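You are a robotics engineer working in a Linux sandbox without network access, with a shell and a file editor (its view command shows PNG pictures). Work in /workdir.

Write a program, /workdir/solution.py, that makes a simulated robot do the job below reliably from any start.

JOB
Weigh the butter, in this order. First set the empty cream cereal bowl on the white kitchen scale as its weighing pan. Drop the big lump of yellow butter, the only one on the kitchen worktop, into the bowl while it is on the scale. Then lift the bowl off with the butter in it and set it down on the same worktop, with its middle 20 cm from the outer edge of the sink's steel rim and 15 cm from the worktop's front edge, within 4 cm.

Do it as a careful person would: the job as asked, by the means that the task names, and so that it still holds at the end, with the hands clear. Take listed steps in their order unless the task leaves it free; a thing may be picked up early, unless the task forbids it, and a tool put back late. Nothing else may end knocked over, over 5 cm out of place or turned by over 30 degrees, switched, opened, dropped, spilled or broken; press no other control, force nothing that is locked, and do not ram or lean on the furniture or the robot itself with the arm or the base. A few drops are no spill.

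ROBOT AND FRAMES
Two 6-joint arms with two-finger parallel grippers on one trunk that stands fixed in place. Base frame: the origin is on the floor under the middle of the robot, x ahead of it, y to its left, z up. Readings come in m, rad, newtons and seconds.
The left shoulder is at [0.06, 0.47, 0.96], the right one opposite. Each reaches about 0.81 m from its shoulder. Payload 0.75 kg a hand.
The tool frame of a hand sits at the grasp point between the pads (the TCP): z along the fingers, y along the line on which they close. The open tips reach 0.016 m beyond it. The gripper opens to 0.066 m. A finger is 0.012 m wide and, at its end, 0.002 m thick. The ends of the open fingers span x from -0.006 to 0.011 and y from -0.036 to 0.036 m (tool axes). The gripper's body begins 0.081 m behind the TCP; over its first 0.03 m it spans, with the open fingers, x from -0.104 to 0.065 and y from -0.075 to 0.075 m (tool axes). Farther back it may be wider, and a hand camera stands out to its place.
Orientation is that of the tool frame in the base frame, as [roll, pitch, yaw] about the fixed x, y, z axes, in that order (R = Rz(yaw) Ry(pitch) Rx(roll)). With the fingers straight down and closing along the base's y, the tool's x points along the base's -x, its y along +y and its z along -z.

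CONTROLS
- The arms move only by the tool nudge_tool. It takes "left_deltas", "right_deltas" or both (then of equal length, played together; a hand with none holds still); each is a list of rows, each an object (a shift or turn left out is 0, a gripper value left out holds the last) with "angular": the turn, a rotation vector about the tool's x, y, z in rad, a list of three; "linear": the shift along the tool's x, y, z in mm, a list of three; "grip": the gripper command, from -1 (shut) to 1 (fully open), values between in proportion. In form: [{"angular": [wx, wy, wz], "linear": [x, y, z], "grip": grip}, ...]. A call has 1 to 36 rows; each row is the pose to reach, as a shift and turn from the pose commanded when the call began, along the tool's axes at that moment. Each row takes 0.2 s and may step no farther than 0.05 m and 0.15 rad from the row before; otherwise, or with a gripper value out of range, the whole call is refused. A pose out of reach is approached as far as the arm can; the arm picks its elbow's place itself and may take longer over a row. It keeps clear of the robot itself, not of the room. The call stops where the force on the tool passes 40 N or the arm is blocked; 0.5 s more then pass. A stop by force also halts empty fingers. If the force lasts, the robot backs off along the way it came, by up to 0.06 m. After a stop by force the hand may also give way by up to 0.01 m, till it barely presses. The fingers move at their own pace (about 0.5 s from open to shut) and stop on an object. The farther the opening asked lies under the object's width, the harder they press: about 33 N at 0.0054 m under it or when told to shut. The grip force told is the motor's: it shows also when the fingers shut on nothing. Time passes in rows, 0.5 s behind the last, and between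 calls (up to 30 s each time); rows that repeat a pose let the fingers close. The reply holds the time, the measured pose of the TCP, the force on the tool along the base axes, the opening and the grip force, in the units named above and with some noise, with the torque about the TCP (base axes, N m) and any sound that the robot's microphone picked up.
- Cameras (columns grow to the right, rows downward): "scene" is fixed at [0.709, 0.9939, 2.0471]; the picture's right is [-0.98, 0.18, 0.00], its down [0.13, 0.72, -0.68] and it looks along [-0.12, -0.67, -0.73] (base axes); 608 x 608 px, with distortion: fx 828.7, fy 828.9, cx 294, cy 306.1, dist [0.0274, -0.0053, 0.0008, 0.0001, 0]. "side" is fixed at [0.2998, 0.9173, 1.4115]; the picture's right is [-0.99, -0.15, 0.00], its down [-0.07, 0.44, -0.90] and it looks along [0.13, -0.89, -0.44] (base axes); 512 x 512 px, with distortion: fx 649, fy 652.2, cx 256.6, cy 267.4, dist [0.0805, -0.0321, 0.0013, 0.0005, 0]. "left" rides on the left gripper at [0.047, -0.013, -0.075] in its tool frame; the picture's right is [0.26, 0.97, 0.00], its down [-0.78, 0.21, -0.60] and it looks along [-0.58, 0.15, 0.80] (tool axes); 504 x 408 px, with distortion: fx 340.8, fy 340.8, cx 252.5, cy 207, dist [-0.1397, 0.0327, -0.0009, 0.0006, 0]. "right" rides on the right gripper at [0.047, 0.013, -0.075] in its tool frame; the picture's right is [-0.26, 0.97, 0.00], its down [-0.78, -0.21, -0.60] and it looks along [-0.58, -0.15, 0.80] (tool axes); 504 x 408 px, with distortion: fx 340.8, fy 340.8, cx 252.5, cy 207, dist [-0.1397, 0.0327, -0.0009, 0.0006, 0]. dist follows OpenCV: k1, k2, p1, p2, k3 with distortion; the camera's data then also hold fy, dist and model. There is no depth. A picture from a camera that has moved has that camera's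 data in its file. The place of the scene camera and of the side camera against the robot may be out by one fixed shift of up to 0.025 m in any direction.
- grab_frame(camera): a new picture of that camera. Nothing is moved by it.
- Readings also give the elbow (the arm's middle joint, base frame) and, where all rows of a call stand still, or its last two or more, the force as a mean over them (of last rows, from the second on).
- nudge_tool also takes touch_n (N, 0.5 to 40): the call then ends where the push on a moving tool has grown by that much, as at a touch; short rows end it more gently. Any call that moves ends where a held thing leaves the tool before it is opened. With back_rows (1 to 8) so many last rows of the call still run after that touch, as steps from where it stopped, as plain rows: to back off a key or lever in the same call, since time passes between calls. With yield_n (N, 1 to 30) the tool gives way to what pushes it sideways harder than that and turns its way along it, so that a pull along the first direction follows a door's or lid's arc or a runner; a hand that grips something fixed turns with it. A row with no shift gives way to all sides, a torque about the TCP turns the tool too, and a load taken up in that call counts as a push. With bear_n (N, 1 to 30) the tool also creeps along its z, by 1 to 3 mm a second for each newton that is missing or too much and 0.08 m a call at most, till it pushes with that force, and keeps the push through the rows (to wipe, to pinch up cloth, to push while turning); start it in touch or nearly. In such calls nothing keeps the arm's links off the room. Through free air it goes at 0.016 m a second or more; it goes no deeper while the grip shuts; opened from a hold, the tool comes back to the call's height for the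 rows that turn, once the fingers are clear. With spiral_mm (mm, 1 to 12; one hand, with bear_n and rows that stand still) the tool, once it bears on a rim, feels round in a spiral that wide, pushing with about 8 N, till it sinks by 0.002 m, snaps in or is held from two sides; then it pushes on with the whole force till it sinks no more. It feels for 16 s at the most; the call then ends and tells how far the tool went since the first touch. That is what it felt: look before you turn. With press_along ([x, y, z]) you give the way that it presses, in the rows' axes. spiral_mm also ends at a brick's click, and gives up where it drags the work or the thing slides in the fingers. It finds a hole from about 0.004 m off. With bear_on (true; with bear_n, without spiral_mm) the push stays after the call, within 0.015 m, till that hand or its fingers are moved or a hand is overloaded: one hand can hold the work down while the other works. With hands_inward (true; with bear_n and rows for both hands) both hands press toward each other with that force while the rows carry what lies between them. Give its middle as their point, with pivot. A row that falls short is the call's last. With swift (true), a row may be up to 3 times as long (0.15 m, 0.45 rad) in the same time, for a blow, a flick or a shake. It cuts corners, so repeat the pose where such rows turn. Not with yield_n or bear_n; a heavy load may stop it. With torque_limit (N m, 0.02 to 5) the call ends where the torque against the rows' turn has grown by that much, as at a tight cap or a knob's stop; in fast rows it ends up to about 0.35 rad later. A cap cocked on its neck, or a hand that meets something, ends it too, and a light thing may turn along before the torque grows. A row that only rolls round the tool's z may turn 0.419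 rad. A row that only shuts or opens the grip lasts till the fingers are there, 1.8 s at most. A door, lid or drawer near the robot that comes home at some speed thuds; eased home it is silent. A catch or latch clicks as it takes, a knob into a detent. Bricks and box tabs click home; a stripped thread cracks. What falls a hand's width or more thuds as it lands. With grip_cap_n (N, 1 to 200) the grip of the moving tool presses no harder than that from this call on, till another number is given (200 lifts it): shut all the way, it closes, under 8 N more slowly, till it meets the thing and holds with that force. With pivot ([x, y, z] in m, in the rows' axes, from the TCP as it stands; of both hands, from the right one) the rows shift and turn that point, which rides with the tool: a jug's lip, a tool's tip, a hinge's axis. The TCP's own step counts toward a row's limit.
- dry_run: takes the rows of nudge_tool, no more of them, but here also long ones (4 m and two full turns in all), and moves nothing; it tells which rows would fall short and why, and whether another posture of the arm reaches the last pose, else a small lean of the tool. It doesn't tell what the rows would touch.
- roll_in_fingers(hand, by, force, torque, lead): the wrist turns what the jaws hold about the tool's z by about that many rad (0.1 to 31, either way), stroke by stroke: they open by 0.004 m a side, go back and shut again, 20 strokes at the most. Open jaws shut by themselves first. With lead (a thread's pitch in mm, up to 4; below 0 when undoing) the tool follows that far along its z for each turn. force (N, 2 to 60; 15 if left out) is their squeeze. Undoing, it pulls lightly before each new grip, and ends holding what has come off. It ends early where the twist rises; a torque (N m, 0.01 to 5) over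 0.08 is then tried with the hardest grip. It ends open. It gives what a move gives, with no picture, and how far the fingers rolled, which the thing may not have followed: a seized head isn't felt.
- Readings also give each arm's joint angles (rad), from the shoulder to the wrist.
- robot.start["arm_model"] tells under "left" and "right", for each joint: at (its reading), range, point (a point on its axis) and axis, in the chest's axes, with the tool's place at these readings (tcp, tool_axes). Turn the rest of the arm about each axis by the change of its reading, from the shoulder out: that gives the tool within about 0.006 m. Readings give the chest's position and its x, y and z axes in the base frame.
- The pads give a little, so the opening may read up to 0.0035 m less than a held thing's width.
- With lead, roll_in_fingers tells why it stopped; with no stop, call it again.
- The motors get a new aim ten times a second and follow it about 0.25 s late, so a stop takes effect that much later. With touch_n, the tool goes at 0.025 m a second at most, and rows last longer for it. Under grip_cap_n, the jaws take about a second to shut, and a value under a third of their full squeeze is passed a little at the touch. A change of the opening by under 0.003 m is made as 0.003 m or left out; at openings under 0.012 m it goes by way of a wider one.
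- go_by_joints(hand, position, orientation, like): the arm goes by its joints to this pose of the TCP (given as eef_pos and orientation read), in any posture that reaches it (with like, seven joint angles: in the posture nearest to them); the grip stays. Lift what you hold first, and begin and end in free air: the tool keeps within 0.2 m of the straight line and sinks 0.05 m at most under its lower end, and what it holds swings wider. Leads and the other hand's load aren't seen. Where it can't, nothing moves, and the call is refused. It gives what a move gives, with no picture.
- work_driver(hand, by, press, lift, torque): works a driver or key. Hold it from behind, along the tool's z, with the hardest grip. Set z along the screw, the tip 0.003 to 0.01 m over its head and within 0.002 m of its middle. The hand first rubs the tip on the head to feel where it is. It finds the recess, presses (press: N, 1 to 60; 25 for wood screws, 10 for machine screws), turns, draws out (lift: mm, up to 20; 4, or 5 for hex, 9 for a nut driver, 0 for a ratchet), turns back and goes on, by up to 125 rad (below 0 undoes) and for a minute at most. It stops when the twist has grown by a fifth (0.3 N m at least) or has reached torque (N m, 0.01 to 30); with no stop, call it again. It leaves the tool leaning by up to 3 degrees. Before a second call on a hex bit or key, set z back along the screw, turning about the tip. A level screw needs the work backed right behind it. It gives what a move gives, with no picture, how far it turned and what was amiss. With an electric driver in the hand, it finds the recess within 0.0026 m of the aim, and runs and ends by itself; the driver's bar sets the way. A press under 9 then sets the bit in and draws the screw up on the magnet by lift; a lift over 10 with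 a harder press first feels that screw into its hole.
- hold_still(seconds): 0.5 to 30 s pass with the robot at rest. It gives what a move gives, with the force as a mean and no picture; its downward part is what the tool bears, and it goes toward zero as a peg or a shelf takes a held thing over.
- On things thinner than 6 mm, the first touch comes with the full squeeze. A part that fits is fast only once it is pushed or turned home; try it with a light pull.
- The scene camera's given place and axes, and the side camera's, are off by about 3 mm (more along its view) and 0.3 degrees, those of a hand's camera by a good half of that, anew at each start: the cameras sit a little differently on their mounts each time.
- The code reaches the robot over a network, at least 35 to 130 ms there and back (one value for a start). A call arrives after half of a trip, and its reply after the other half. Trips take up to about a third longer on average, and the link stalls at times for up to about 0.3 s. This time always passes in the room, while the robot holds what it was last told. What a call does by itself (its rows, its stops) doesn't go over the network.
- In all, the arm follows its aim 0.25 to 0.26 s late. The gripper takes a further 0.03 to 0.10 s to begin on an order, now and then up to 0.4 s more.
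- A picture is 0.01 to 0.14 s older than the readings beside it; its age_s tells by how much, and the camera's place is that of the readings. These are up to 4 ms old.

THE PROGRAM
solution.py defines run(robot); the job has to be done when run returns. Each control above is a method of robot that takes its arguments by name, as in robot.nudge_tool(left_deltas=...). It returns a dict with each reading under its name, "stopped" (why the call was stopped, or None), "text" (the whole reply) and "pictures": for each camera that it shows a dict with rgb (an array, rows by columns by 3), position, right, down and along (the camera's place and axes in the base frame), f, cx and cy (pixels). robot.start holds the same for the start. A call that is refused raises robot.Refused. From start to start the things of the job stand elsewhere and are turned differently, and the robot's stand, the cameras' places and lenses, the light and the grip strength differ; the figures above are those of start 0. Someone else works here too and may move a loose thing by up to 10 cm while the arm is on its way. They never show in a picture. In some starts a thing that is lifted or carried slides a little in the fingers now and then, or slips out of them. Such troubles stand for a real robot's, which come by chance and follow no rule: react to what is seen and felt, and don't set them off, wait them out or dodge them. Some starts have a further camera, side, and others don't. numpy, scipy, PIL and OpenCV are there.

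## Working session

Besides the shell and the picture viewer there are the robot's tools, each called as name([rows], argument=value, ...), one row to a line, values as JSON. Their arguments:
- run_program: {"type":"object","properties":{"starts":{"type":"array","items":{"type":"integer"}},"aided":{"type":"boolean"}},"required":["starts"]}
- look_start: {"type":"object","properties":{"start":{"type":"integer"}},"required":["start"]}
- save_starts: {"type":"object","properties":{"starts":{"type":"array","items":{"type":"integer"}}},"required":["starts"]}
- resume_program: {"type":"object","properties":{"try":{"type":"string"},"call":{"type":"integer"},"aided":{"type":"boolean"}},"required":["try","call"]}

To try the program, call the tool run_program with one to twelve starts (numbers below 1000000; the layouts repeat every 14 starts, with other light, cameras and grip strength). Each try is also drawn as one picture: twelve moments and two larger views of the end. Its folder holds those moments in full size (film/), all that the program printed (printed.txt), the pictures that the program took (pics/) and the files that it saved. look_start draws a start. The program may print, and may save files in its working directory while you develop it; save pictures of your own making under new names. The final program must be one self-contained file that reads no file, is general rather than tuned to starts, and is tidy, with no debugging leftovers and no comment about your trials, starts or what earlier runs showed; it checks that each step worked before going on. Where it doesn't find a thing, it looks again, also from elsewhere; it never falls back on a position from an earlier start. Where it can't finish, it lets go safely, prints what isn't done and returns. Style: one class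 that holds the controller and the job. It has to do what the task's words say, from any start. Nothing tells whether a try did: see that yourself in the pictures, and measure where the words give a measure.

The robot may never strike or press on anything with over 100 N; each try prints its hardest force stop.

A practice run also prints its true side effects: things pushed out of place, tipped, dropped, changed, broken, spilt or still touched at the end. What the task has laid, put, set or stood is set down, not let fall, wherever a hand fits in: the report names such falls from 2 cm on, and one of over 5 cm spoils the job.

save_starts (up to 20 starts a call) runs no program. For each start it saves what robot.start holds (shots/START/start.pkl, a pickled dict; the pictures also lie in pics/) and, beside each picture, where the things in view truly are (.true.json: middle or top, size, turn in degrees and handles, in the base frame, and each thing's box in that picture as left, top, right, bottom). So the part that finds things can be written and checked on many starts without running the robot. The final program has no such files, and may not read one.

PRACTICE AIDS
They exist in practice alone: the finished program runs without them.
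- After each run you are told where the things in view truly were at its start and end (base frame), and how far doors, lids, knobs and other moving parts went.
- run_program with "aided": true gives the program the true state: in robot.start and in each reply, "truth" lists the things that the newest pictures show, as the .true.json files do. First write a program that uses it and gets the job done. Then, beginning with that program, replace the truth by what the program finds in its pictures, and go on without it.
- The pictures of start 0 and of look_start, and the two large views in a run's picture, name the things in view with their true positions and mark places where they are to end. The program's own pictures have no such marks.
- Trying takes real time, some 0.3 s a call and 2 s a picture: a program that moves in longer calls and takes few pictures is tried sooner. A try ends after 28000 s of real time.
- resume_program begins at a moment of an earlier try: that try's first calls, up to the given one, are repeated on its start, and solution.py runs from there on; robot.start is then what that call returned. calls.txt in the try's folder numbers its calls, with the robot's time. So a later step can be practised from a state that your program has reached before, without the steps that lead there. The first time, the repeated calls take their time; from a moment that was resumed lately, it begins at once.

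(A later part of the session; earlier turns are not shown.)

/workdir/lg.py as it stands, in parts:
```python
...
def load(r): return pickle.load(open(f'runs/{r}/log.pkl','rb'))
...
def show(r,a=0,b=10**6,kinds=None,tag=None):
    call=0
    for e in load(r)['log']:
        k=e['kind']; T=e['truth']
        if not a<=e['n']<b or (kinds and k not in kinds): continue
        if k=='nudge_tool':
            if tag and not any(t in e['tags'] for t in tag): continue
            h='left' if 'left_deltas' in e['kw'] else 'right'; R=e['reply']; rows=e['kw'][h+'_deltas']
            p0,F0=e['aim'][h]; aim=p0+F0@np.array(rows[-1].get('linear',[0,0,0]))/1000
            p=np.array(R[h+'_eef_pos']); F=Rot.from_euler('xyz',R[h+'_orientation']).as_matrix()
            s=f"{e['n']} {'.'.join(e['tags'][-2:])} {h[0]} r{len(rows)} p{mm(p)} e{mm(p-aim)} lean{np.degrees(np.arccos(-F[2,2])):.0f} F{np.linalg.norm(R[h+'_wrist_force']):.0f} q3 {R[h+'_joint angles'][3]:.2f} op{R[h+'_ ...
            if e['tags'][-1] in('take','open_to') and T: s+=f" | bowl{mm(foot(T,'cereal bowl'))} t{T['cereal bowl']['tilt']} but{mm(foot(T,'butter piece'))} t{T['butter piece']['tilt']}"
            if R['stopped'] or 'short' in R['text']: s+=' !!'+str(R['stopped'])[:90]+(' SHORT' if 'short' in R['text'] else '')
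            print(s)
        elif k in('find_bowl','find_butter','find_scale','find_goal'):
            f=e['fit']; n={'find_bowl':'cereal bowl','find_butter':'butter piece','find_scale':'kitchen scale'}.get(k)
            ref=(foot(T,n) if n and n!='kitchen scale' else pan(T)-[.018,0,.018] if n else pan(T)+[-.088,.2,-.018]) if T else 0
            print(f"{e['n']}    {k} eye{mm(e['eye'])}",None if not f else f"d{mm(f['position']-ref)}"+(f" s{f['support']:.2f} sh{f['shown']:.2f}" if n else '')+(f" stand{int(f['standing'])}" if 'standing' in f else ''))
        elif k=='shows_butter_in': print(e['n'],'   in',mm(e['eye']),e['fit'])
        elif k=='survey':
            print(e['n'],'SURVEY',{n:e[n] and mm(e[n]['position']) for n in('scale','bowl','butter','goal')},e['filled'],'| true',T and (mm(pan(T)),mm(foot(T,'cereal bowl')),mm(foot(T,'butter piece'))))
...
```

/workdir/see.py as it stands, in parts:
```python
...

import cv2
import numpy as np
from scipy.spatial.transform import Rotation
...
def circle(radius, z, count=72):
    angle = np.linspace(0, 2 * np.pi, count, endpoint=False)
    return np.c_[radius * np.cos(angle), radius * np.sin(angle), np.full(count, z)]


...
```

```bash
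cd /workdir && python3 lg.py 006_start0 32 400 | grep -v find_scale
```

```text
32 SURVEY {'scale': '[554,29,910]', 'bowl': '[543,229,910]', 'butter': '[371,-104,910]', 'goal': '[478,230,910]'} False | true ('[568,30,928]', '[539,235,910]', '[365,-99,910]')
33 move_bowl.open_to l r1 p[459,445,1159] e[0,1,-1] lean1 F8 q3 0.96 op44.1 | bowl[539,235,910] t0 but[365,-99,910] t0
34 approach.move l r7 p[441,281,1057] e[5,0,-7] lean25 F17 q3 1.71 op44.1
36    find_bowl eye[424,343,1121] d[-4,0,6] s0.78 sh0.73
37 approach.move l r2 p[441,281,1038] e[2,0,-1] lean26 F11 q3 1.78 op44.1
39    find_bowl eye[424,343,1101] d[-21,7,6] s0.66 sh0.60
40 back_off.move l r2 p[437,282,1043] e[1,0,-14] lean24 F10 q3 1.76 op44.1
41 approach.move l r3 p[459,273,1082] e[-3,0,0] lean26 F17 q3 1.57 op44.1
43    find_bowl eye[441,336,1145] d[-6,-2,6] s0.88 sh0.72
44 approach.move l r3 p[510,252,1069] e[-2,0,0] lean26 F20 q3 1.38 op44.1
46    find_bowl eye[492,315,1132] d[-3,-1,5] s0.83 sh0.72
47 approach.move l r3 p[529,244,1037] e[0,-2,5] lean26 F9 q3 1.38 op44.1
49    find_bowl eye[511,306,1099] d[-3,0,4] s0.83 sh0.71
50 approach.move l r2 p[541,238,1005] e[0,-4,5] lean26 F9 q3 1.41 op44.1
52    find_bowl eye[522,301,1067] d[-2,3,5] s0.78 sh0.62
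53 approach.move l r2 p[547,238,989] e[0,-3,5] lean26 F6 q3 1.42 op44.1
54 approach.move l r2 p[553,236,974] e[-1,-2,4] lean26 F5 q3 1.42 op44.1
55 approach.move l r2 p[558,234,955] e[-3,-1,-1] lean25 F20 q3 1.41 op44.1
56 approach.move l r2 p[562,233,960] e[-2,-1,0] lean26 F22 q3 1.39 op44.1
57 move_bowl.take l r3 p[561,233,959] e[-2,-1,-2] lean26 F18 q3 1.39 op8.7 | bowl[625,202,911] t1 but[365,-99,910] t0
58 move_bowl.move l r2 p[560,234,963] e[-3,0,-11] lean25 F21 q3 1.37 op8.7
59 move_bowl.move l r3 p[561,234,978] e[-3,1,-18] lean24 F17 q3 1.31 op8.7
60 move_bowl.move l r3 p[560,233,992] e[-3,1,-23] lean23 F15 q3 1.26 op8.7
61 move_bowl.move l r4 p[553,202,1010] e[-2,2,-6] lean25 F16 q3 1.21 op14.4
62 move_bowl.move l r4 p[547,176,996] e[0,8,-4] lean25 F27 q3 1.20 op13.7
63 move_bowl.move l r4 p[536,130,995] e[-1,2,-5] lean25 F28 q3 1.10 op9.3
64 move_bowl.move l r3 p[528,103,996] e[-3,0,-6] lean25 F30 q3 1.02 op9.1
65 move_bowl.move l r4 p[524,75,996] e[-1,2,-7] lean25 F33 q3 0.90 op9.1
66 let_go.lower l r2 p[525,74,996] e[1,1,-2] lean25 F10 q3 0.90 op9.1
67 let_go.lower l r2 p[524,74,987] e[1,1,-5] lean25 F11 q3 0.93 op9.1
68 let_go.lower l r2 p[525,74,980] e[1,0,-5] lean25 F16 q3 0.95 op9.1
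69 let_go.lower l r2 p[526,74,977] e[3,0,-2] lean26 F25 q3 0.97 op8.9
70 let_go.lower l r2 p[525,75,976] e[3,0,3] lean26 F21 q3 1.00 op8.7
71 let_go.lower l r2 p[525,75,976] e[4,1,8] lean27 F24 q3 1.01 op8.7
72 let_go.open_to l r3 p[525,75,976] e[4,1,8] lean27 F8 q3 1.01 op51.9 | bowl[585,30,928] t0 but[365,-99,910] t0
73 back_off.move l r2 p[521,77,974] e[3,0,-10] lean25 F3 q3 1.01 op51.9
74 back_off.move l r2 p[518,79,1000] e[2,0,-17] lean24 F14 q3 0.93 op51.9
75 back_off.move l r2 p[516,81,1021] e[2,-2,-20] lean24 F13 q3 0.85 op51.9
76 back_off.move l r2 p[514,84,1036] e[2,-2,-23] lean24 F11 q3 0.81 op51.9
77 back_off.move l r2 p[511,87,1055] e[2,-2,-23] lean24 F11 q3 0.76 op51.9
78 go_to_lookout.move l r12 p[452,441,1180] e[0,0,-3] lean1 F24 q3 0.83 op51.9
79 go_to_lookout.open_to l r1 p[452,442,1182] e[-1,0,-1] lean1 F22 q3 0.82 op65.7 | bowl[585,30,928] t0 but[365,-99,910] t0
84    find_bowl eye[705,989,2047] d[4,-3,1] s0.74 sh1.00
85    find_bowl eye[438,479,1266] d[2,2,4] s0.83 sh1.00
86    find_bowl eye[447,-412,1242] d[1,-6,7] s0.76 sh1.00
87    find_bowl eye[294,931,1411] d[6,0,1] s0.74 sh0.67
92    find_butter eye[705,989,2047] d[6,-5,0] s0.73 sh1.00 stand1
93    find_butter eye[438,479,1266] d[5,-2,1] s0.83 sh1.00 stand1
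94    find_butter eye[447,-412,1242] d[5,1,1] s0.80 sh1.00 stand1
95    find_butter eye[294,931,1411] d[6,-4,0] s0.80 sh1.00 stand1
96 SURVEY {'scale': '[554,29,910]', 'bowl': '[589,27,929]', 'butter': '[371,-104,910]', 'goal': '[478,230,910]'} False | true ('[567,23,928]', '[585,30,928]', '[365,-99,910]')
97 approach.move r r10 p[370,-106,1054] e[0,-2,-3] lean1 F27 q3 0.96 op65.9
99    find_butter eye[388,-151,1128] d[-5,2,2] s0.78 sh1.00 stand1
100 approach.move r r2 p[362,-96,1021] e[2,-1,-4] lean1 F13 q3 1.06 op65.9
102    find_butter eye[378,-140,1096] d[-4,2,1] s0.77 sh1.00 stand1
103 approach.move r r2 p[361,-97,992] e[3,-1,-10] lean2 F17 q3 1.16 op65.9
105    find_butter eye[377,-141,1067] d[-4,1,0] s0.77 sh1.00 stand1
106 approach.move r r2 p[361,-97,968] e[2,0,-8] lean1 F15 q3 1.24 op65.9
108    find_butter eye[377,-141,1043] d[-3,0,0] s0.79 sh1.00 stand1
109 approach.move r r2 p[360,-98,956] e[1,0,-4] lean1 F12 q3 1.28 op65.9
110 approach.move r r2 p[362,-99,942] e[1,0,2] lean1 F4 q3 1.32 op65.9
111 approach.move r r2 p[363,-98,937] e[2,0,3] lean1 F8 q3 1.33 op65.9
112 drop_butter.take r r3 p[363,-99,935] e[2,-1,0] lean0 F7 q3 1.34 op34.6 | bowl[585,30,928] t0 but[364,-100,910] t0
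113 drop_butter.move r r4 p[361,-102,953] e[0,-3,-16] lean2 F12 q3 1.28 op34.6
114 drop_butter.move r r3 p[364,-98,976] e[1,-2,-9] lean1 F18 q3 1.20 op34.6
115 drop_butter.move r r9 p[406,-106,981] e[-3,-1,-3] lean4 F19 q3 1.17 op34.6
116 drop_butter.move r r9 p[460,-115,973] e[0,-1,-3] lean10 F4 q3 1.11 op34.6
117 drop_butter.move r r9 p[500,-125,972] e[-3,-1,-3] lean14 F23 q3 1.06 op34.6
118 drop_butter.move r r9 p[550,-133,968] e[-3,-1,-4] lean18 F27 q3 0.92 op34.6
119 drop_butter.move r r7 p[556,-131,1032] e[4,1,-29] lean26 F21 q3 0.89 op34.6
120 drop_butter.move r r3 p[550,-133,1054] e[4,1,-31] lean27 F10 q3 0.84 op34.6
121 drop_butter.move r r5 p[555,-89,1080] e[1,-3,-6] lean36 F30 q3 0.80 op34.6
122 drop_butter.move r r5 p[566,-34,1056] e[0,-2,-5] lean45 F19 q3 0.81 op34.6
123 drop_butter.move r r5 p[576,12,1054] e[1,-3,-8] lean53 F29 q3 0.68 op34.6
127    find_bowl eye[705,989,2047] d[5,-3,0] s0.65 sh1.00
128    find_bowl eye[439,480,1266] d[2,2,4] s0.80 sh1.00
129    find_bowl eye[294,931,1411] d[6,-2,0] s0.70 sh0.69
130 drop_butter.move r r3 p[576,13,1036] e[2,-2,-5] lean51 F15 q3 0.67 op34.6
131 drop_butter.move r r3 p[575,13,1010] e[2,-1,-6] lean48 F25 q3 0.67 op34.6
132 drop_butter.move r r3 p[574,12,989] e[1,-3,-8] lean45 F36 q3 0.67 op34.6
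133 let_go.open_to r r3 p[575,12,989] e[2,-2,-8] lean45 F9 q3 0.67 op52.4 | bowl[584,29,928] t1 but[566,12,939] t73
134 back_off.move r r2 p[572,10,987] e[4,0,-26] lean44 F36 q3 0.67 op52.2
135 back_off.move r r3 p[564,4,1010] e[4,1,-38] lean43 F10 q3 0.64 op52.4
136 back_off.move r r2 p[560,0,1041] e[5,3,-35] lean43 F14 q3 0.55 op52.4
137 back_off.move r r2 p[555,-5,1061] e[5,4,-29] lean43 F14 q3 0.55 op52.4
138 go_to_lookout.move r r13 p[455,-384,1174] e[6,1,-15] lean0 F10 q3 0.80 op52.4
139 go_to_lookout.open_to r r1 p[454,-385,1178] e[5,0,-12] lean1 F25 q3 0.80 op65.9 | bowl[579,26,928] t0 but[561,8,939] t73
144    find_bowl eye[705,989,2047] d[4,-4,0] s0.66 sh1.00
145    find_bowl eye[439,479,1265] d[2,2,4] s0.82 sh1.00
146    find_bowl eye[444,-421,1262] d[2,-2,4] s0.79 sh1.00
147    find_bowl eye[294,931,1411] d[6,-3,0] s0.64 sh0.68
152    find_butter eye[705,989,2047] None
153    find_butter eye[439,479,1265] None
154    find_butter eye[444,-421,1262] None
155    find_butter eye[294,931,1411] None
156    in [705,989,2047] True
157 SURVEY {'scale': '[554,29,910]', 'bowl': '[583,22,928]', 'butter': None, 'goal': '[478,230,910]'} True | true ('[567,23,928]', '[579,26,928]', '[561,8,939]')
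158 move_bowl.open_to l r1 p[453,442,1181] e[1,1,-1] lean1 F16 q3 0.81 op43.9 | bowl[579,26,928] t0 but[561,8,939] t73
159 approach.move l r12 p[491,103,1082] e[0,4,0] lean25 F26 q3 0.91 op43.9
161    find_bowl eye[489,168,1146] d[-4,1,5] s0.66 sh0.75
162 approach.move l r2 p[500,91,1055] e[2,1,6] lean26 F11 q3 0.95 op43.9
164    find_bowl eye[498,156,1118] d[-3,1,4] s0.65 sh0.72
165 approach.move l r2 p[508,84,1022] e[1,0,6] lean27 F10 q3 1.01 op43.9
167    find_bowl eye[505,150,1084] d[-1,1,2] s0.66 sh0.66
168 approach.move l r2 p[513,80,1006] e[0,0,5] lean26 F7 q3 1.01 op43.9
169 approach.move l r2 p[518,76,984] e[-3,1,-1] lean26 F26 q3 1.00 op43.9
170 approach.move l r2 p[528,71,976] e[-2,1,0] lean26 F28 q3 0.95 op43.9
171 move_bowl.take l r3 p[528,71,974] e[-2,1,-2] lean26 F28 q3 0.94 op8.2 | bowl[582,25,929] t2 but[570,3,940] t72
172 move_bowl.move l r2 p[528,71,978] e[-2,1,-9] lean25 F33 q3 0.91 op8.2
173 move_bowl.move l r3 p[529,70,996] e[-1,1,-8] lean25 F36 q3 0.84 op8.4
174 move_bowl.move l r4 p[511,100,977] e[0,-2,-27] lean23 F31 q3 1.11 op8.2
175 move_bowl.move l r5 p[491,136,998] e[0,-2,-25] lean23 F28 q3 1.28 op8.2
176 move_bowl.move l r4 p[472,169,1000] e[0,-2,-20] lean23 F23 q3 1.48 op8.2
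177 move_bowl.move l r4 p[453,203,998] e[0,-1,-17] lean24 F21 q3 1.65 op8.2
178 move_bowl.move l r4 p[434,233,997] e[0,-3,-15] lean24 F19 q3 1.78 op8.2
179 move_bowl.move l r4 p[416,269,997] e[1,-2,-13] lean24 F18 q3 1.92 op8.2
180 let_go.lower l r2 p[416,270,994] e[1,-1,-11] lean24 F16 q3 1.93 op8.2
181 let_go.lower l r2 p[416,270,990] e[0,-1,-9] lean24 F13 q3 1.95 op8.2
182 let_go.lower l r2 p[416,270,987] e[0,-1,-6] lean25 F10 q3 1.96 op8.2
183 let_go.lower l r2 p[416,270,984] e[0,-1,-2] lean25 F7 q3 1.97 op8.2
184 let_go.lower l r2 p[416,269,981] e[0,-1,1] lean26 F5 q3 1.98 op8.2
185 let_go.lower l r2 p[416,270,976] e[0,0,1] lean26 F4 q3 2.00 op8.2
186 let_go.lower l r2 p[416,270,971] e[-1,0,2] lean26 F4 q3 2.01 op8.2
187 let_go.lower l r2 p[417,269,965] e[0,0,2] lean26 F5 q3 2.02 op8.2
188 let_go.lower l r2 p[416,269,958] e[-1,0,2] lean26 F5 q3 2.03 op8.2
189 let_go.lower l r2 p[418,268,956] e[0,-1,6] lean26 F11 q3 2.04 op8.2
190 let_go.lower l r2 p[419,268,955] e[2,-2,11] lean27 F17 q3 2.05 op8.2
191 let_go.lower l r2 p[420,267,955] e[5,-3,16] lean28 F22 q3 2.06 op8.2
192 let_go.open_to l r3 p[420,268,955] e[5,-2,16] lean28 F3 q3 2.06 op52.2 | bowl[482,230,910] t0 but[475,206,921] t72
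193 back_off.move l r2 p[414,270,951] e[2,-2,-4] lean26 F14 q3 2.06 op52.2
194 back_off.move l r3 p[409,274,981] e[-2,0,-11] lean25 F10 q3 2.00 op52.2
195 back_off.move l r2 p[410,274,1007] e[-1,0,-9] lean25 F9 q3 1.93 op52.2
196 back_off.move l r2 p[407,277,1020] e[0,1,-11] lean24 F10 q3 1.91 op52.2
197 back_off.move l r2 p[402,279,1040] e[0,1,-10] lean25 F9 q3 1.87 op52.2
198 back_off.move l r2 p[399,280,1055] e[0,1,-10] lean25 F10 q3 1.84 op52.2
199 go_to_lookout.move l r7 p[451,437,1170] e[-3,-1,0] lean1 F26 q3 0.91 op52.2
200 go_to_lookout.open_to l r1 p[451,438,1170] e[-3,0,0] lean1 F15 q3 0.91 op65.9 | bowl[482,230,910] t0 but[475,206,921] t72
205    find_bowl eye[705,989,2047] d[5,-6,0] s0.63 sh0.82
206    find_bowl eye[437,475,1254] d[2,-1,6] s0.72 sh1.00
207    find_bowl eye[439,-422,1269] d[2,-6,0] s0.80 sh0.71
208    find_bowl eye[294,931,1411] d[5,0,0] s0.70 sh1.00
213    find_butter eye[705,989,2047] None
214    find_butter eye[437,475,1254] None
215    find_butter eye[439,-422,1269] None
216    find_butter eye[294,931,1411] None
217    in [705,989,2047] True
218 SURVEY {'scale': '[554,29,910]', 'bowl': '[487,224,910]', 'butter': None, 'goal': '[478,230,910]'} True | true ('[567,23,928]', '[482,230,910]', '[475,206,921]')
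```

```bash
cd /workdir && python3 lg.py 006_start5 32 400 nudge_tool,survey,find_bowl | grep -v go_to; ls runs/006_start0/pics | grep png | tr '\n' ' '
```

```text
32 SURVEY {'scale': '[604,-19,910]', 'bowl': '[600,246,918]', 'butter': '[457,-179,910]', 'goal': '[522,179,910]'} False | true ('[618,-20,928]', '[598,248,910]', '[451,-180,910]')
33 move_bowl.open_to l r1 p[507,393,1160] e[-1,2,0] lean15 F18 q3 0.96 op44.1 | bowl[598,248,910] t0 but[451,-180,910] t0
34 approach.move l r5 p[494,291,1059] e[3,1,-11] lean24 F20 q3 1.52 op44.1
36    find_bowl eye[472,352,1123] d[-2,-1,11] s0.70 sh0.75
37 approach.move l r2 p[499,286,1055] e[0,1,6] lean26 F7 q3 1.54 op44.1
38 approach.move l r2 p[502,284,1039] e[0,0,6] lean26 F8 q3 1.57 op44.1
40    find_bowl eye[479,347,1101] d[0,1,6] s0.70 sh0.75
41 back_off.move l r2 p[498,286,1040] e[-1,0,-9] lean25 F11 q3 1.56 op44.1
42 approach.move l r4 p[436,296,1071] e[4,1,-7] lean25 F17 q3 1.71 op44.1
44    find_bowl eye[416,358,1134] d[1,-2,7] s0.74 sh0.84
45 approach.move l r3 p[423,285,1035] e[3,1,-7] lean25 F17 q3 1.84 op44.1
47    find_bowl eye[406,348,1098] d[-2,0,9] s0.65 sh0.74
48 approach.move l r2 p[430,281,1021] e[1,2,5] lean27 F8 q3 1.87 op44.1
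49 approach.move l r2 p[431,280,1009] e[0,1,5] lean27 F7 q3 1.90 op44.1
51    find_bowl eye[413,344,1071] d[-2,0,9] s0.76 sh0.66
52 approach.move l r2 p[439,276,994] e[0,1,5] lean27 F6 q3 1.91 op44.1
53 approach.move l r2 p[445,272,980] e[0,0,6] lean27 F7 q3 1.91 op44.1
54 approach.move l r2 p[452,269,964] e[0,-2,6] lean27 F7 q3 1.92 op44.1
55 move_bowl.take l r3 p[452,270,961] e[0,-1,3] lean26 F7 q3 1.92 op9.5 | bowl[517,243,911] t2 but[451,-180,910] t0
56 move_bowl.move l r2 p[450,271,962] e[-2,0,-7] lean25 F8 q3 1.91 op9.5
57 move_bowl.move l r3 p[450,271,974] e[-4,1,-17] lean24 F12 q3 1.86 op9.5
58 move_bowl.move l r3 p[454,270,991] e[-3,1,-21] lean23 F13 q3 1.80 op9.5
59 move_bowl.move l r4 p[469,240,1006] e[-4,5,-5] lean27 F17 q3 1.71 op9.5
60 move_bowl.move l r4 p[486,202,989] e[-3,4,-5] lean28 F18 q3 1.63 op9.5
61 move_bowl.move l r4 p[502,166,989] e[-2,3,-5] lean30 F21 q3 1.51 op9.5
62 move_bowl.move l r4 p[517,135,988] e[-2,4,-5] lean32 F22 q3 1.39 op9.5
63 move_bowl.move l r4 p[532,98,985] e[-2,3,-8] lean34 F25 q3 1.24 op9.5
64 move_bowl.move l r4 p[549,64,987] e[-1,2,-8] lean35 F29 q3 1.03 op9.5
65 move_bowl.move l r4 p[565,32,985] e[-1,2,-9] lean37 F33 q3 0.81 op9.5
66 let_go.lower l r2 p[566,30,984] e[0,1,-5] lean38 F7 q3 0.81 op9.5
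67 let_go.lower l r2 p[564,30,974] e[-1,1,-8] lean37 F12 q3 0.84 op9.5
68 let_go.lower l r2 p[566,29,972] e[1,-1,-5] lean38 F27 q3 0.85 op9.5
69 let_go.lower l r2 p[566,29,971] e[1,-2,0] lean39 F27 q3 0.88 op9.5
70 let_go.lower l r2 p[566,30,970] e[1,-3,6] lean39 F25 q3 0.90 op9.5
71 let_go.open_to l r3 p[564,31,965] e[0,-2,0] lean39 F15 q3 0.91 op52.4 | bowl[630,-18,929] t2 but[451,-180,910] t0
72 back_off.move l r2 p[560,35,963] e[1,-2,-20] lean37 F29 q3 0.93 op52.4
73 back_off.move l r3 p[555,40,991] e[0,-1,-30] lean36 F9 q3 0.88 op52.1
74 back_off.move l r2 p[551,43,1019] e[1,-2,-31] lean36 F8 q3 0.82 op52.1
75 back_off.move l r2 p[546,48,1039] e[2,-1,-29] lean36 F7 q3 0.80 op52.1
76 back_off.move l r2 p[542,51,1055] e[3,-2,-29] lean36 F9 q3 0.78 op52.1
83    find_bowl eye[41,609,2237] d[4,1,0] s0.71 sh1.00
84    find_bowl eye[473,432,1263] d[2,1,4] s0.78 sh1.00
85    find_bowl eye[477,-464,1232] d[1,1,3] s0.83 sh1.00
86    find_bowl eye[760,805,1579] d[2,-3,0] s0.69 sh1.00
95 SURVEY {'scale': '[604,-19,910]', 'bowl': '[629,-9,928]', 'butter': '[457,-179,910]', 'goal': '[522,179,910]'} False | true ('[618,-20,928]', '[625,-10,928]', '[451,-180,910]')
96 approach.move r r14 p[457,-180,1056] e[0,-1,-2] lean0 F29 q3 0.84 op66.1
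99 approach.move r r2 p[450,-182,1011] e[2,0,-15] lean2 F27 q3 1.04 op66.1
100 approach.move r r2 p[448,-182,1019] e[1,-1,-19] lean3 F10 q3 1.01 op66.1
103 approach.move r r2 p[449,-180,1004] e[3,0,-13] lean2 F25 q3 1.06 op66.1
106 approach.move r r3 p[447,-181,967] e[2,0,-13] lean2 F24 q3 1.19 op66.1
109 approach.move r r2 p[448,-180,957] e[3,0,-7] lean1 F17 q3 1.23 op66.1
110 approach.move r r2 p[447,-181,939] e[1,-1,-3] lean1 F12 q3 1.29 op66.1
111 approach.move r r2 p[448,-180,939] e[1,-1,1] lean1 F6 q3 1.29 op66.1
112 drop_butter.take r r3 p[448,-180,937] e[1,-1,-1] lean1 F9 q3 1.30 op33.8 | bowl[625,-10,928] t0 but[450,-180,910] t0
113 drop_butter.move r r4 p[445,-182,956] e[-1,-3,-17] lean2 F12 q3 1.23 op33.8
114 drop_butter.move r r3 p[449,-179,977] e[0,-2,-11] lean1 F15 q3 1.16 op33.8
115 drop_butter.move r r6 p[494,-174,983] e[-2,0,-3] lean7 F24 q3 1.07 op33.8
116 drop_butter.move r r6 p[541,-173,972] e[-4,0,-4] lean15 F24 q3 1.04 op33.8
117 drop_butter.move r r6 p[590,-170,972] e[-3,-1,-4] lean23 F26 q3 0.93 op33.8
118 drop_butter.move r r7 p[594,-168,1031] e[2,1,-29] lean30 F11 q3 0.90 op33.8
119 drop_butter.move r r3 p[591,-169,1057] e[3,1,-28] lean30 F11 q3 0.81 op33.8
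120 drop_butter.move r r5 p[594,-123,1079] e[-1,-2,-6] lean39 F29 q3 0.80 op33.8
121 drop_butter.move r r5 p[605,-71,1055] e[-2,-1,-7] lean46 F31 q3 0.78 op33.8
122 drop_butter.move r r5 p[617,-23,1055] e[2,-2,-8] lean54 F35 q3 0.60 op33.8
126    find_bowl eye[41,609,2237] d[4,2,0] s0.61 sh1.00
127    find_bowl eye[475,432,1262] d[1,1,4] s0.74 sh1.00
128    find_bowl eye[760,805,1579] d[2,-3,0] s0.59 sh1.00
129 drop_butter.move r r3 p[617,-21,1040] e[3,0,-2] lean52 F10 q3 0.61 op33.8
130 drop_butter.move r r3 p[614,-24,1006] e[2,-2,-7] lean50 F16 q3 0.70 op33.8
131 drop_butter.move r r3 p[613,-23,990] e[1,-3,-6] lean47 F34 q3 0.68 op33.8
132 let_go.open_to r r3 p[612,-22,992] e[1,-1,-5] lean47 F11 q3 0.67 op52.1 | bowl[625,-10,928] t0 but[601,-30,939] t73
133 back_off.move r r2 p[609,-24,988] e[3,1,-25] lean46 F35 q3 0.69 op52.1
134 back_off.move r r3 p[601,-30,1011] e[2,1,-37] lean45 F10 q3 0.67 op52.1
135 back_off.move r r2 p[597,-33,1041] e[3,3,-35] lean45 F10 q3 0.57 op52.1
136 back_off.move r r2 p[592,-37,1064] e[5,5,-26] lean46 F33 q3 0.58 op52.1
143    find_bowl eye[41,609,2237] d[4,0,0] s0.64 sh1.00
144    find_bowl eye[475,432,1261] d[2,-1,3] s0.75 sh1.00
145    find_bowl eye[477,-465,1250] d[2,0,4] s0.79 sh1.00
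146    find_bowl eye[760,805,1579] d[4,-6,0] s0.63 sh1.00
156 SURVEY {'scale': '[604,-19,910]', 'bowl': '[631,-11,928]', 'butter': None, 'goal': '[522,179,910]'} True | true ('[618,-20,928]', '[627,-11,928]', '[601,-29,939]')
157 move_bowl.open_to l r1 p[503,394,1184] e[3,0,-5] lean13 F20 q3 0.76 op44.1 | bowl[627,-11,928] t0 but[601,-29,939] t73
158 approach.move l r11 p[518,81,1069] e[-2,1,-3] lean38 F23 q3 1.09 op44.1
160    find_bowl eye[505,155,1121] d[-4,-2,13] s0.68 sh0.74
161 approach.move l r2 p[538,64,1050] e[1,1,-1] lean38 F25 q3 0.98 op44.1
163    find_bowl eye[525,137,1102] d[-2,-2,10] s0.73 sh0.74
164 approach.move l r2 p[548,52,1022] e[-1,2,-2] lean38 F25 q3 0.94 op44.1
166    find_bowl eye[536,125,1074] d[-6,0,12] s0.72 sh0.71
167 approach.move l r2 p[556,44,1010] e[-1,1,-2] lean38 F27 q3 0.90 op44.1
168 approach.move l r2 p[562,39,998] e[-2,1,-1] lean38 F23 q3 0.85 op44.1
169 approach.move l r2 p[571,32,986] e[-1,0,-1] lean38 F31 q3 0.80 op44.1
170 move_bowl.take l r3 p[570,32,978] e[-2,0,-9] lean37 F1 q3 0.79 op9.9 | bowl[631,-10,936] t12 but[612,-2,933] t83
171 move_bowl.move l r2 p[569,33,974] e[1,-2,-22] lean37 F34 q3 0.81 op9.5
172 move_bowl.move l r3 p[563,38,978] e[0,-3,-39] lean36 F37 q3 0.85 op9.5
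173 move_bowl.move l r3 p[562,40,995] e[-1,-2,-40] lean36 F14 q3 0.80 op9.5
174 move_bowl.move l r4 p[556,52,992] e[10,-19,-45] lean34 F30 q3 0.87 op9.5 !!stopped in row 3 (left hand): the force on the tool passed its limit at 40 N (the readings
175 move_bowl.move l r5 p[526,93,976] e[0,-5,-22] lean33 F27 q3 1.25 op9.1
176 move_bowl.move l r5 p[511,127,1000] e[2,-6,-22] lean31 F25 q3 1.34 op9.1
177 move_bowl.move l r4 p[490,157,1006] e[1,-6,-18] lean29 F22 q3 1.46 op9.1
178 move_bowl.move l r4 p[474,186,1005] e[2,-6,-16] lean27 F22 q3 1.57 op9.1
179 move_bowl.move l r4 p[456,216,1006] e[2,-6,-15] lean25 F20 q3 1.67 op9.1
180 let_go.lower l r2 p[454,216,1002] e[0,-5,-13] lean25 F19 q3 1.68 op9.1
181 let_go.lower l r2 p[454,217,999] e[0,-4,-11] lean25 F16 q3 1.70 op9.1
182 let_go.lower l r2 p[454,217,996] e[-1,-3,-8] lean25 F11 q3 1.71 op9.1
183 let_go.lower l r2 p[455,217,994] e[0,-3,-3] lean26 F9 q3 1.72 op9.1
184 let_go.lower l r2 p[456,217,991] e[0,-2,0] lean26 F7 q3 1.73 op9.1
185 let_go.lower l r2 p[456,216,988] e[0,-2,3] lean26 F4 q3 1.74 op9.1
186 let_go.lower l r2 p[456,216,984] e[1,-2,5] lean27 F4 q3 1.75 op9.1
187 let_go.lower l r2 p[456,215,978] e[1,-3,5] lean27 F4 q3 1.76 op9.1
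188 let_go.lower l r2 p[455,215,972] e[0,-3,5] lean27 F5 q3 1.78 op9.1
189 let_go.lower l r2 p[456,215,966] e[1,-3,5] lean27 F5 q3 1.79 op9.1
190 let_go.lower l r2 p[456,215,962] e[1,-4,7] lean27 F7 q3 1.80 op9.1
191 let_go.open_to l r3 p[457,214,962] e[2,-4,7] lean27 F3 q3 1.80 op52.4 | bowl[521,180,910] t0 but[511,185,906] t93
192 back_off.move l r2 p[451,218,963] e[0,-3,-11] lean25 F10 q3 1.79 op52.4
193 back_off.move l r3 p[449,220,1000] e[-1,-2,-11] lean25 F10 q3 1.73 op52.4
194 back_off.move l r2 p[446,221,1017] e[-1,-3,-11] lean25 F10 q3 1.70 op52.4
195 back_off.move l r2 p[443,224,1037] e[0,-3,-10] lean25 F10 q3 1.66 op52.4
196 back_off.move l r2 p[439,226,1056] e[1,-3,-10] lean25 F9 q3 1.62 op52.4
203    find_bowl eye[41,609,2237] d[5,0,0] s0.69 sh1.00
204    find_bowl eye[472,433,1246] d[4,-2,5] s0.76 sh1.00
205    find_bowl eye[475,-467,1254] d[6,-1,2] s0.79 sh1.00
206    find_bowl eye[760,805,1579] d[4,-1,0] s0.72 sh1.00
216 SURVEY {'scale': '[604,-19,910]', 'bowl': '[526,180,910]', 'butter': None, 'goal': '[522,179,910]'} True | true ('[618,-20,928]', '[521,180,910]', '[511,185,906]')
000_left.png 000_right.png 000_scene.png 000_side.png 004_left.png 005_right.png 006_scene.png 007_left.png 008_right.png 009_side.png 013_left.png 015_left.png 019_left.png 021_left.png 023_left.png 025_left.png 032_scene.png 051_scene.png 060_scene.png 061_left.png 062_right.png 063_side.png 066_right.png 068_right.png 070_right.png 072_right.png 079_scene.png 094_scene.png 095_left.png 096_side.png 102_scene.png 110_scene.png 111_left.png 112_right.png 113_side.png 117_left.png 119_left.png 121_left.png 127_scene.png 152_scene.png 162_scene.png 163_left.png 164_right.png 165_side.png 
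```

View /workdir/runs/006_start0/film.png

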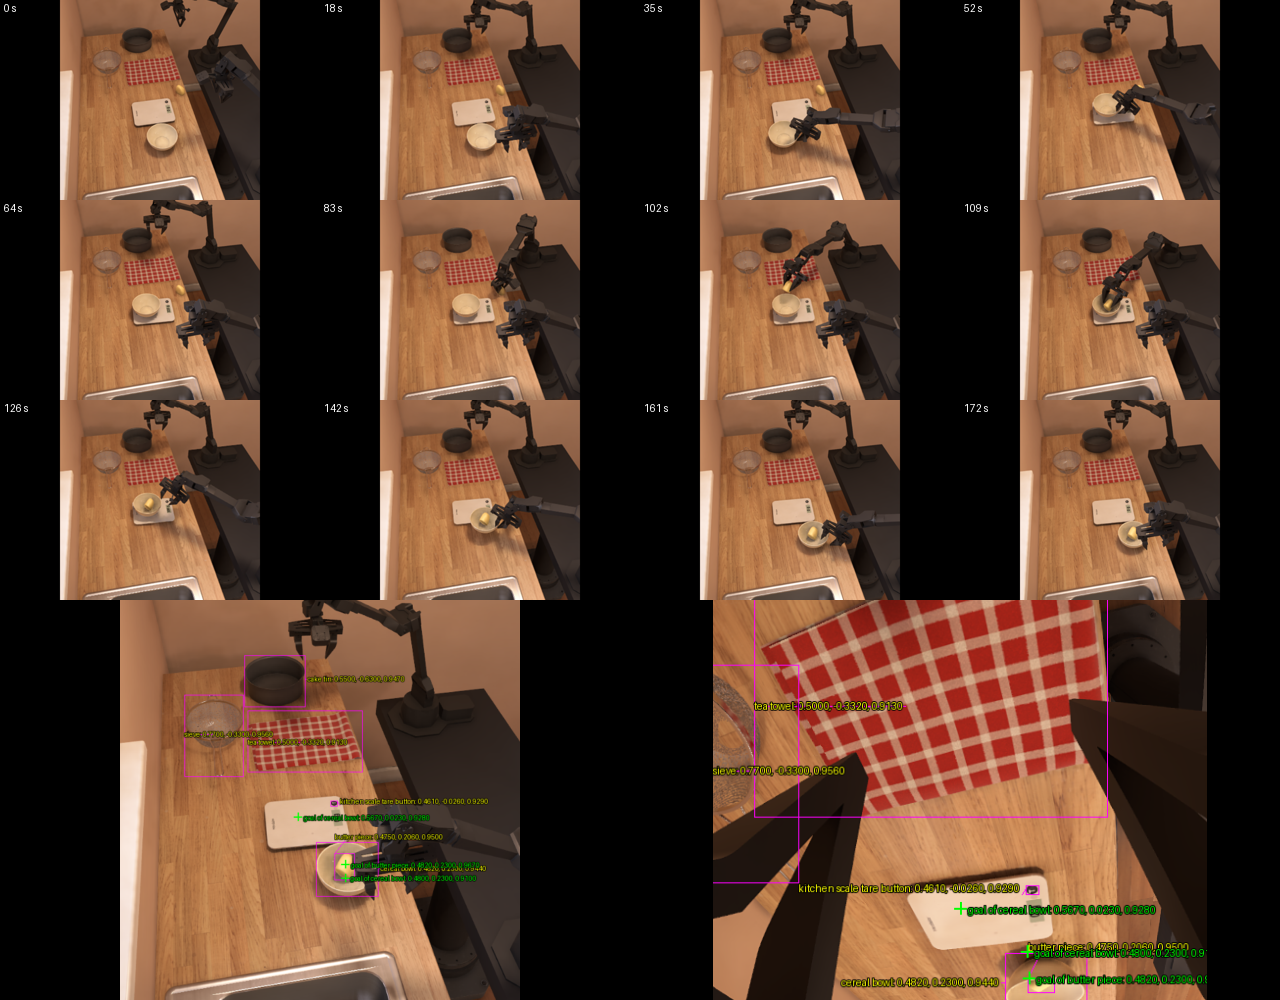

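```bash
cd /workdir && cat > t10.py <<'EOF'
from lg import *
import sys
SH={'left':np.array([.06,.47,.96]),'right':np.array([.06,-.47,.96])}
A,B=.306,.3
def ik(h,p,F):
    w=p-.2*F[:,2]-SH[h]; s=np.linalg.norm(w); el=np.arcsin(w[2]/s)
    a=np.arccos(np.clip((s*s+A*A-B*B)/(2*s*A),-1,1)); b=np.arccos(np.clip((s*s+B*B-A*A)/(2*s*B),-1,1))
    u=w*[1,1,0]/np.hypot(*w[:2]); pitch=np.arctan2(F[2,2],F[:,2]@u)
    return np.array([np.arctan2(w[1],w[0]),el+a,-(a+b),pitch-(el-b)])
import matplotlib; matplotlib.use('Agg'); import matplotlib.pyplot as plt
fig,ax=plt.subplots(2,4,figsize=(18,8))
for i,r in enumerate(sys.argv[1:]):
    prev={}
    for e in load(r)['log']:
        if e['kind']!='nudge_tool': continue
        h='left' if 'left_deltas' in e['kw'] else 'right'; R=e['reply']; row=e['kw'][h+'_deltas'][-1]
        p0,F0=e['aim'][h]; aim=p0+F0@np.array(row.get('linear',[0,0,0]))/1000; Fa=F0@Rot.from_rotvec(row.get('angular',[0,0,0])).as_matrix()
        p=np.array(R[h+'_eef_pos']); F=Rot.from_euler('xyz',R[h+'_orientation']).as_matrix()
        q=ik(h,p,F); qa=ik(h,aim,Fa)
        if h in prev and 'linear' in row and not R['stopped']:
            c='r' if R[h+'_opening']<.02 else 'b' if h=='left' else 'g'
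            for j in range(4): ax[i,j].plot(np.clip(q[j]-prev[h][j],-.12,.12),qa[j]-q[j],c+'.')
        prev[h]=q
for a in ax.flat: a.grid()
plt.tight_layout(); plt.savefig('v/fr.png',dpi=80)
EOF
python3 t10.py 006_start0 006_start5
```

```text
Traceback (most recent call last):
  File "/workdir/t10.py", line 10, in <module>
    import matplotlib; matplotlib.use('Agg'); import matplotlib.pyplot as plt
    ^^^^^^^^^^^^^^^^^
ModuleNotFoundError: No module named 'matplotlib'
```

```bash
cd /workdir && python3 - <<'EOF'
s=open('t10.py').read()
s=s.replace("import matplotlib; matplotlib.use('Agg'); import matplotlib.pyplot as plt\nfig,ax=plt.subplots(2,4,figsize=(18,8))","import cv2\nim=np.full((300*(len(sys.argv)-1),1400,3),255,np.uint8)")
s=s.replace("for j in range(4): ax[i,j].plot(np.clip(q[j]-prev[h][j],-.12,.12),qa[j]-q[j],c+'.')","for j in range(4): cv2.circle(im,(int(350*j+175+np.clip(q[j]-prev[h][j],-.12,.12)*1350),int(300*i+150-(qa[j]-q[j])*2000)),3,dict(r=(0,0,255),b=(255,0,0),g=(0,160,0))[c],-1)")
s=s[:s.index('for a in ax.flat')]+"""for y in range(0,im.shape[0],300):
    for k in range(-3,4): cv2.line(im,(0,y+150+40*k),(1400,y+150+40*k),(0,0,0) if k==0 else (210,210,210))
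for x in range(0,1400,175): cv2.line(im,(x,0),(x,2000),(0,0,0) if x%350==0 else (200,200,200))
cv2.imwrite('v/fr.png',im)
"""
open('t10.py','w').write(s)
EOF
python3 t10.py 006_start0 006_start5
```

```text
(no output)
```

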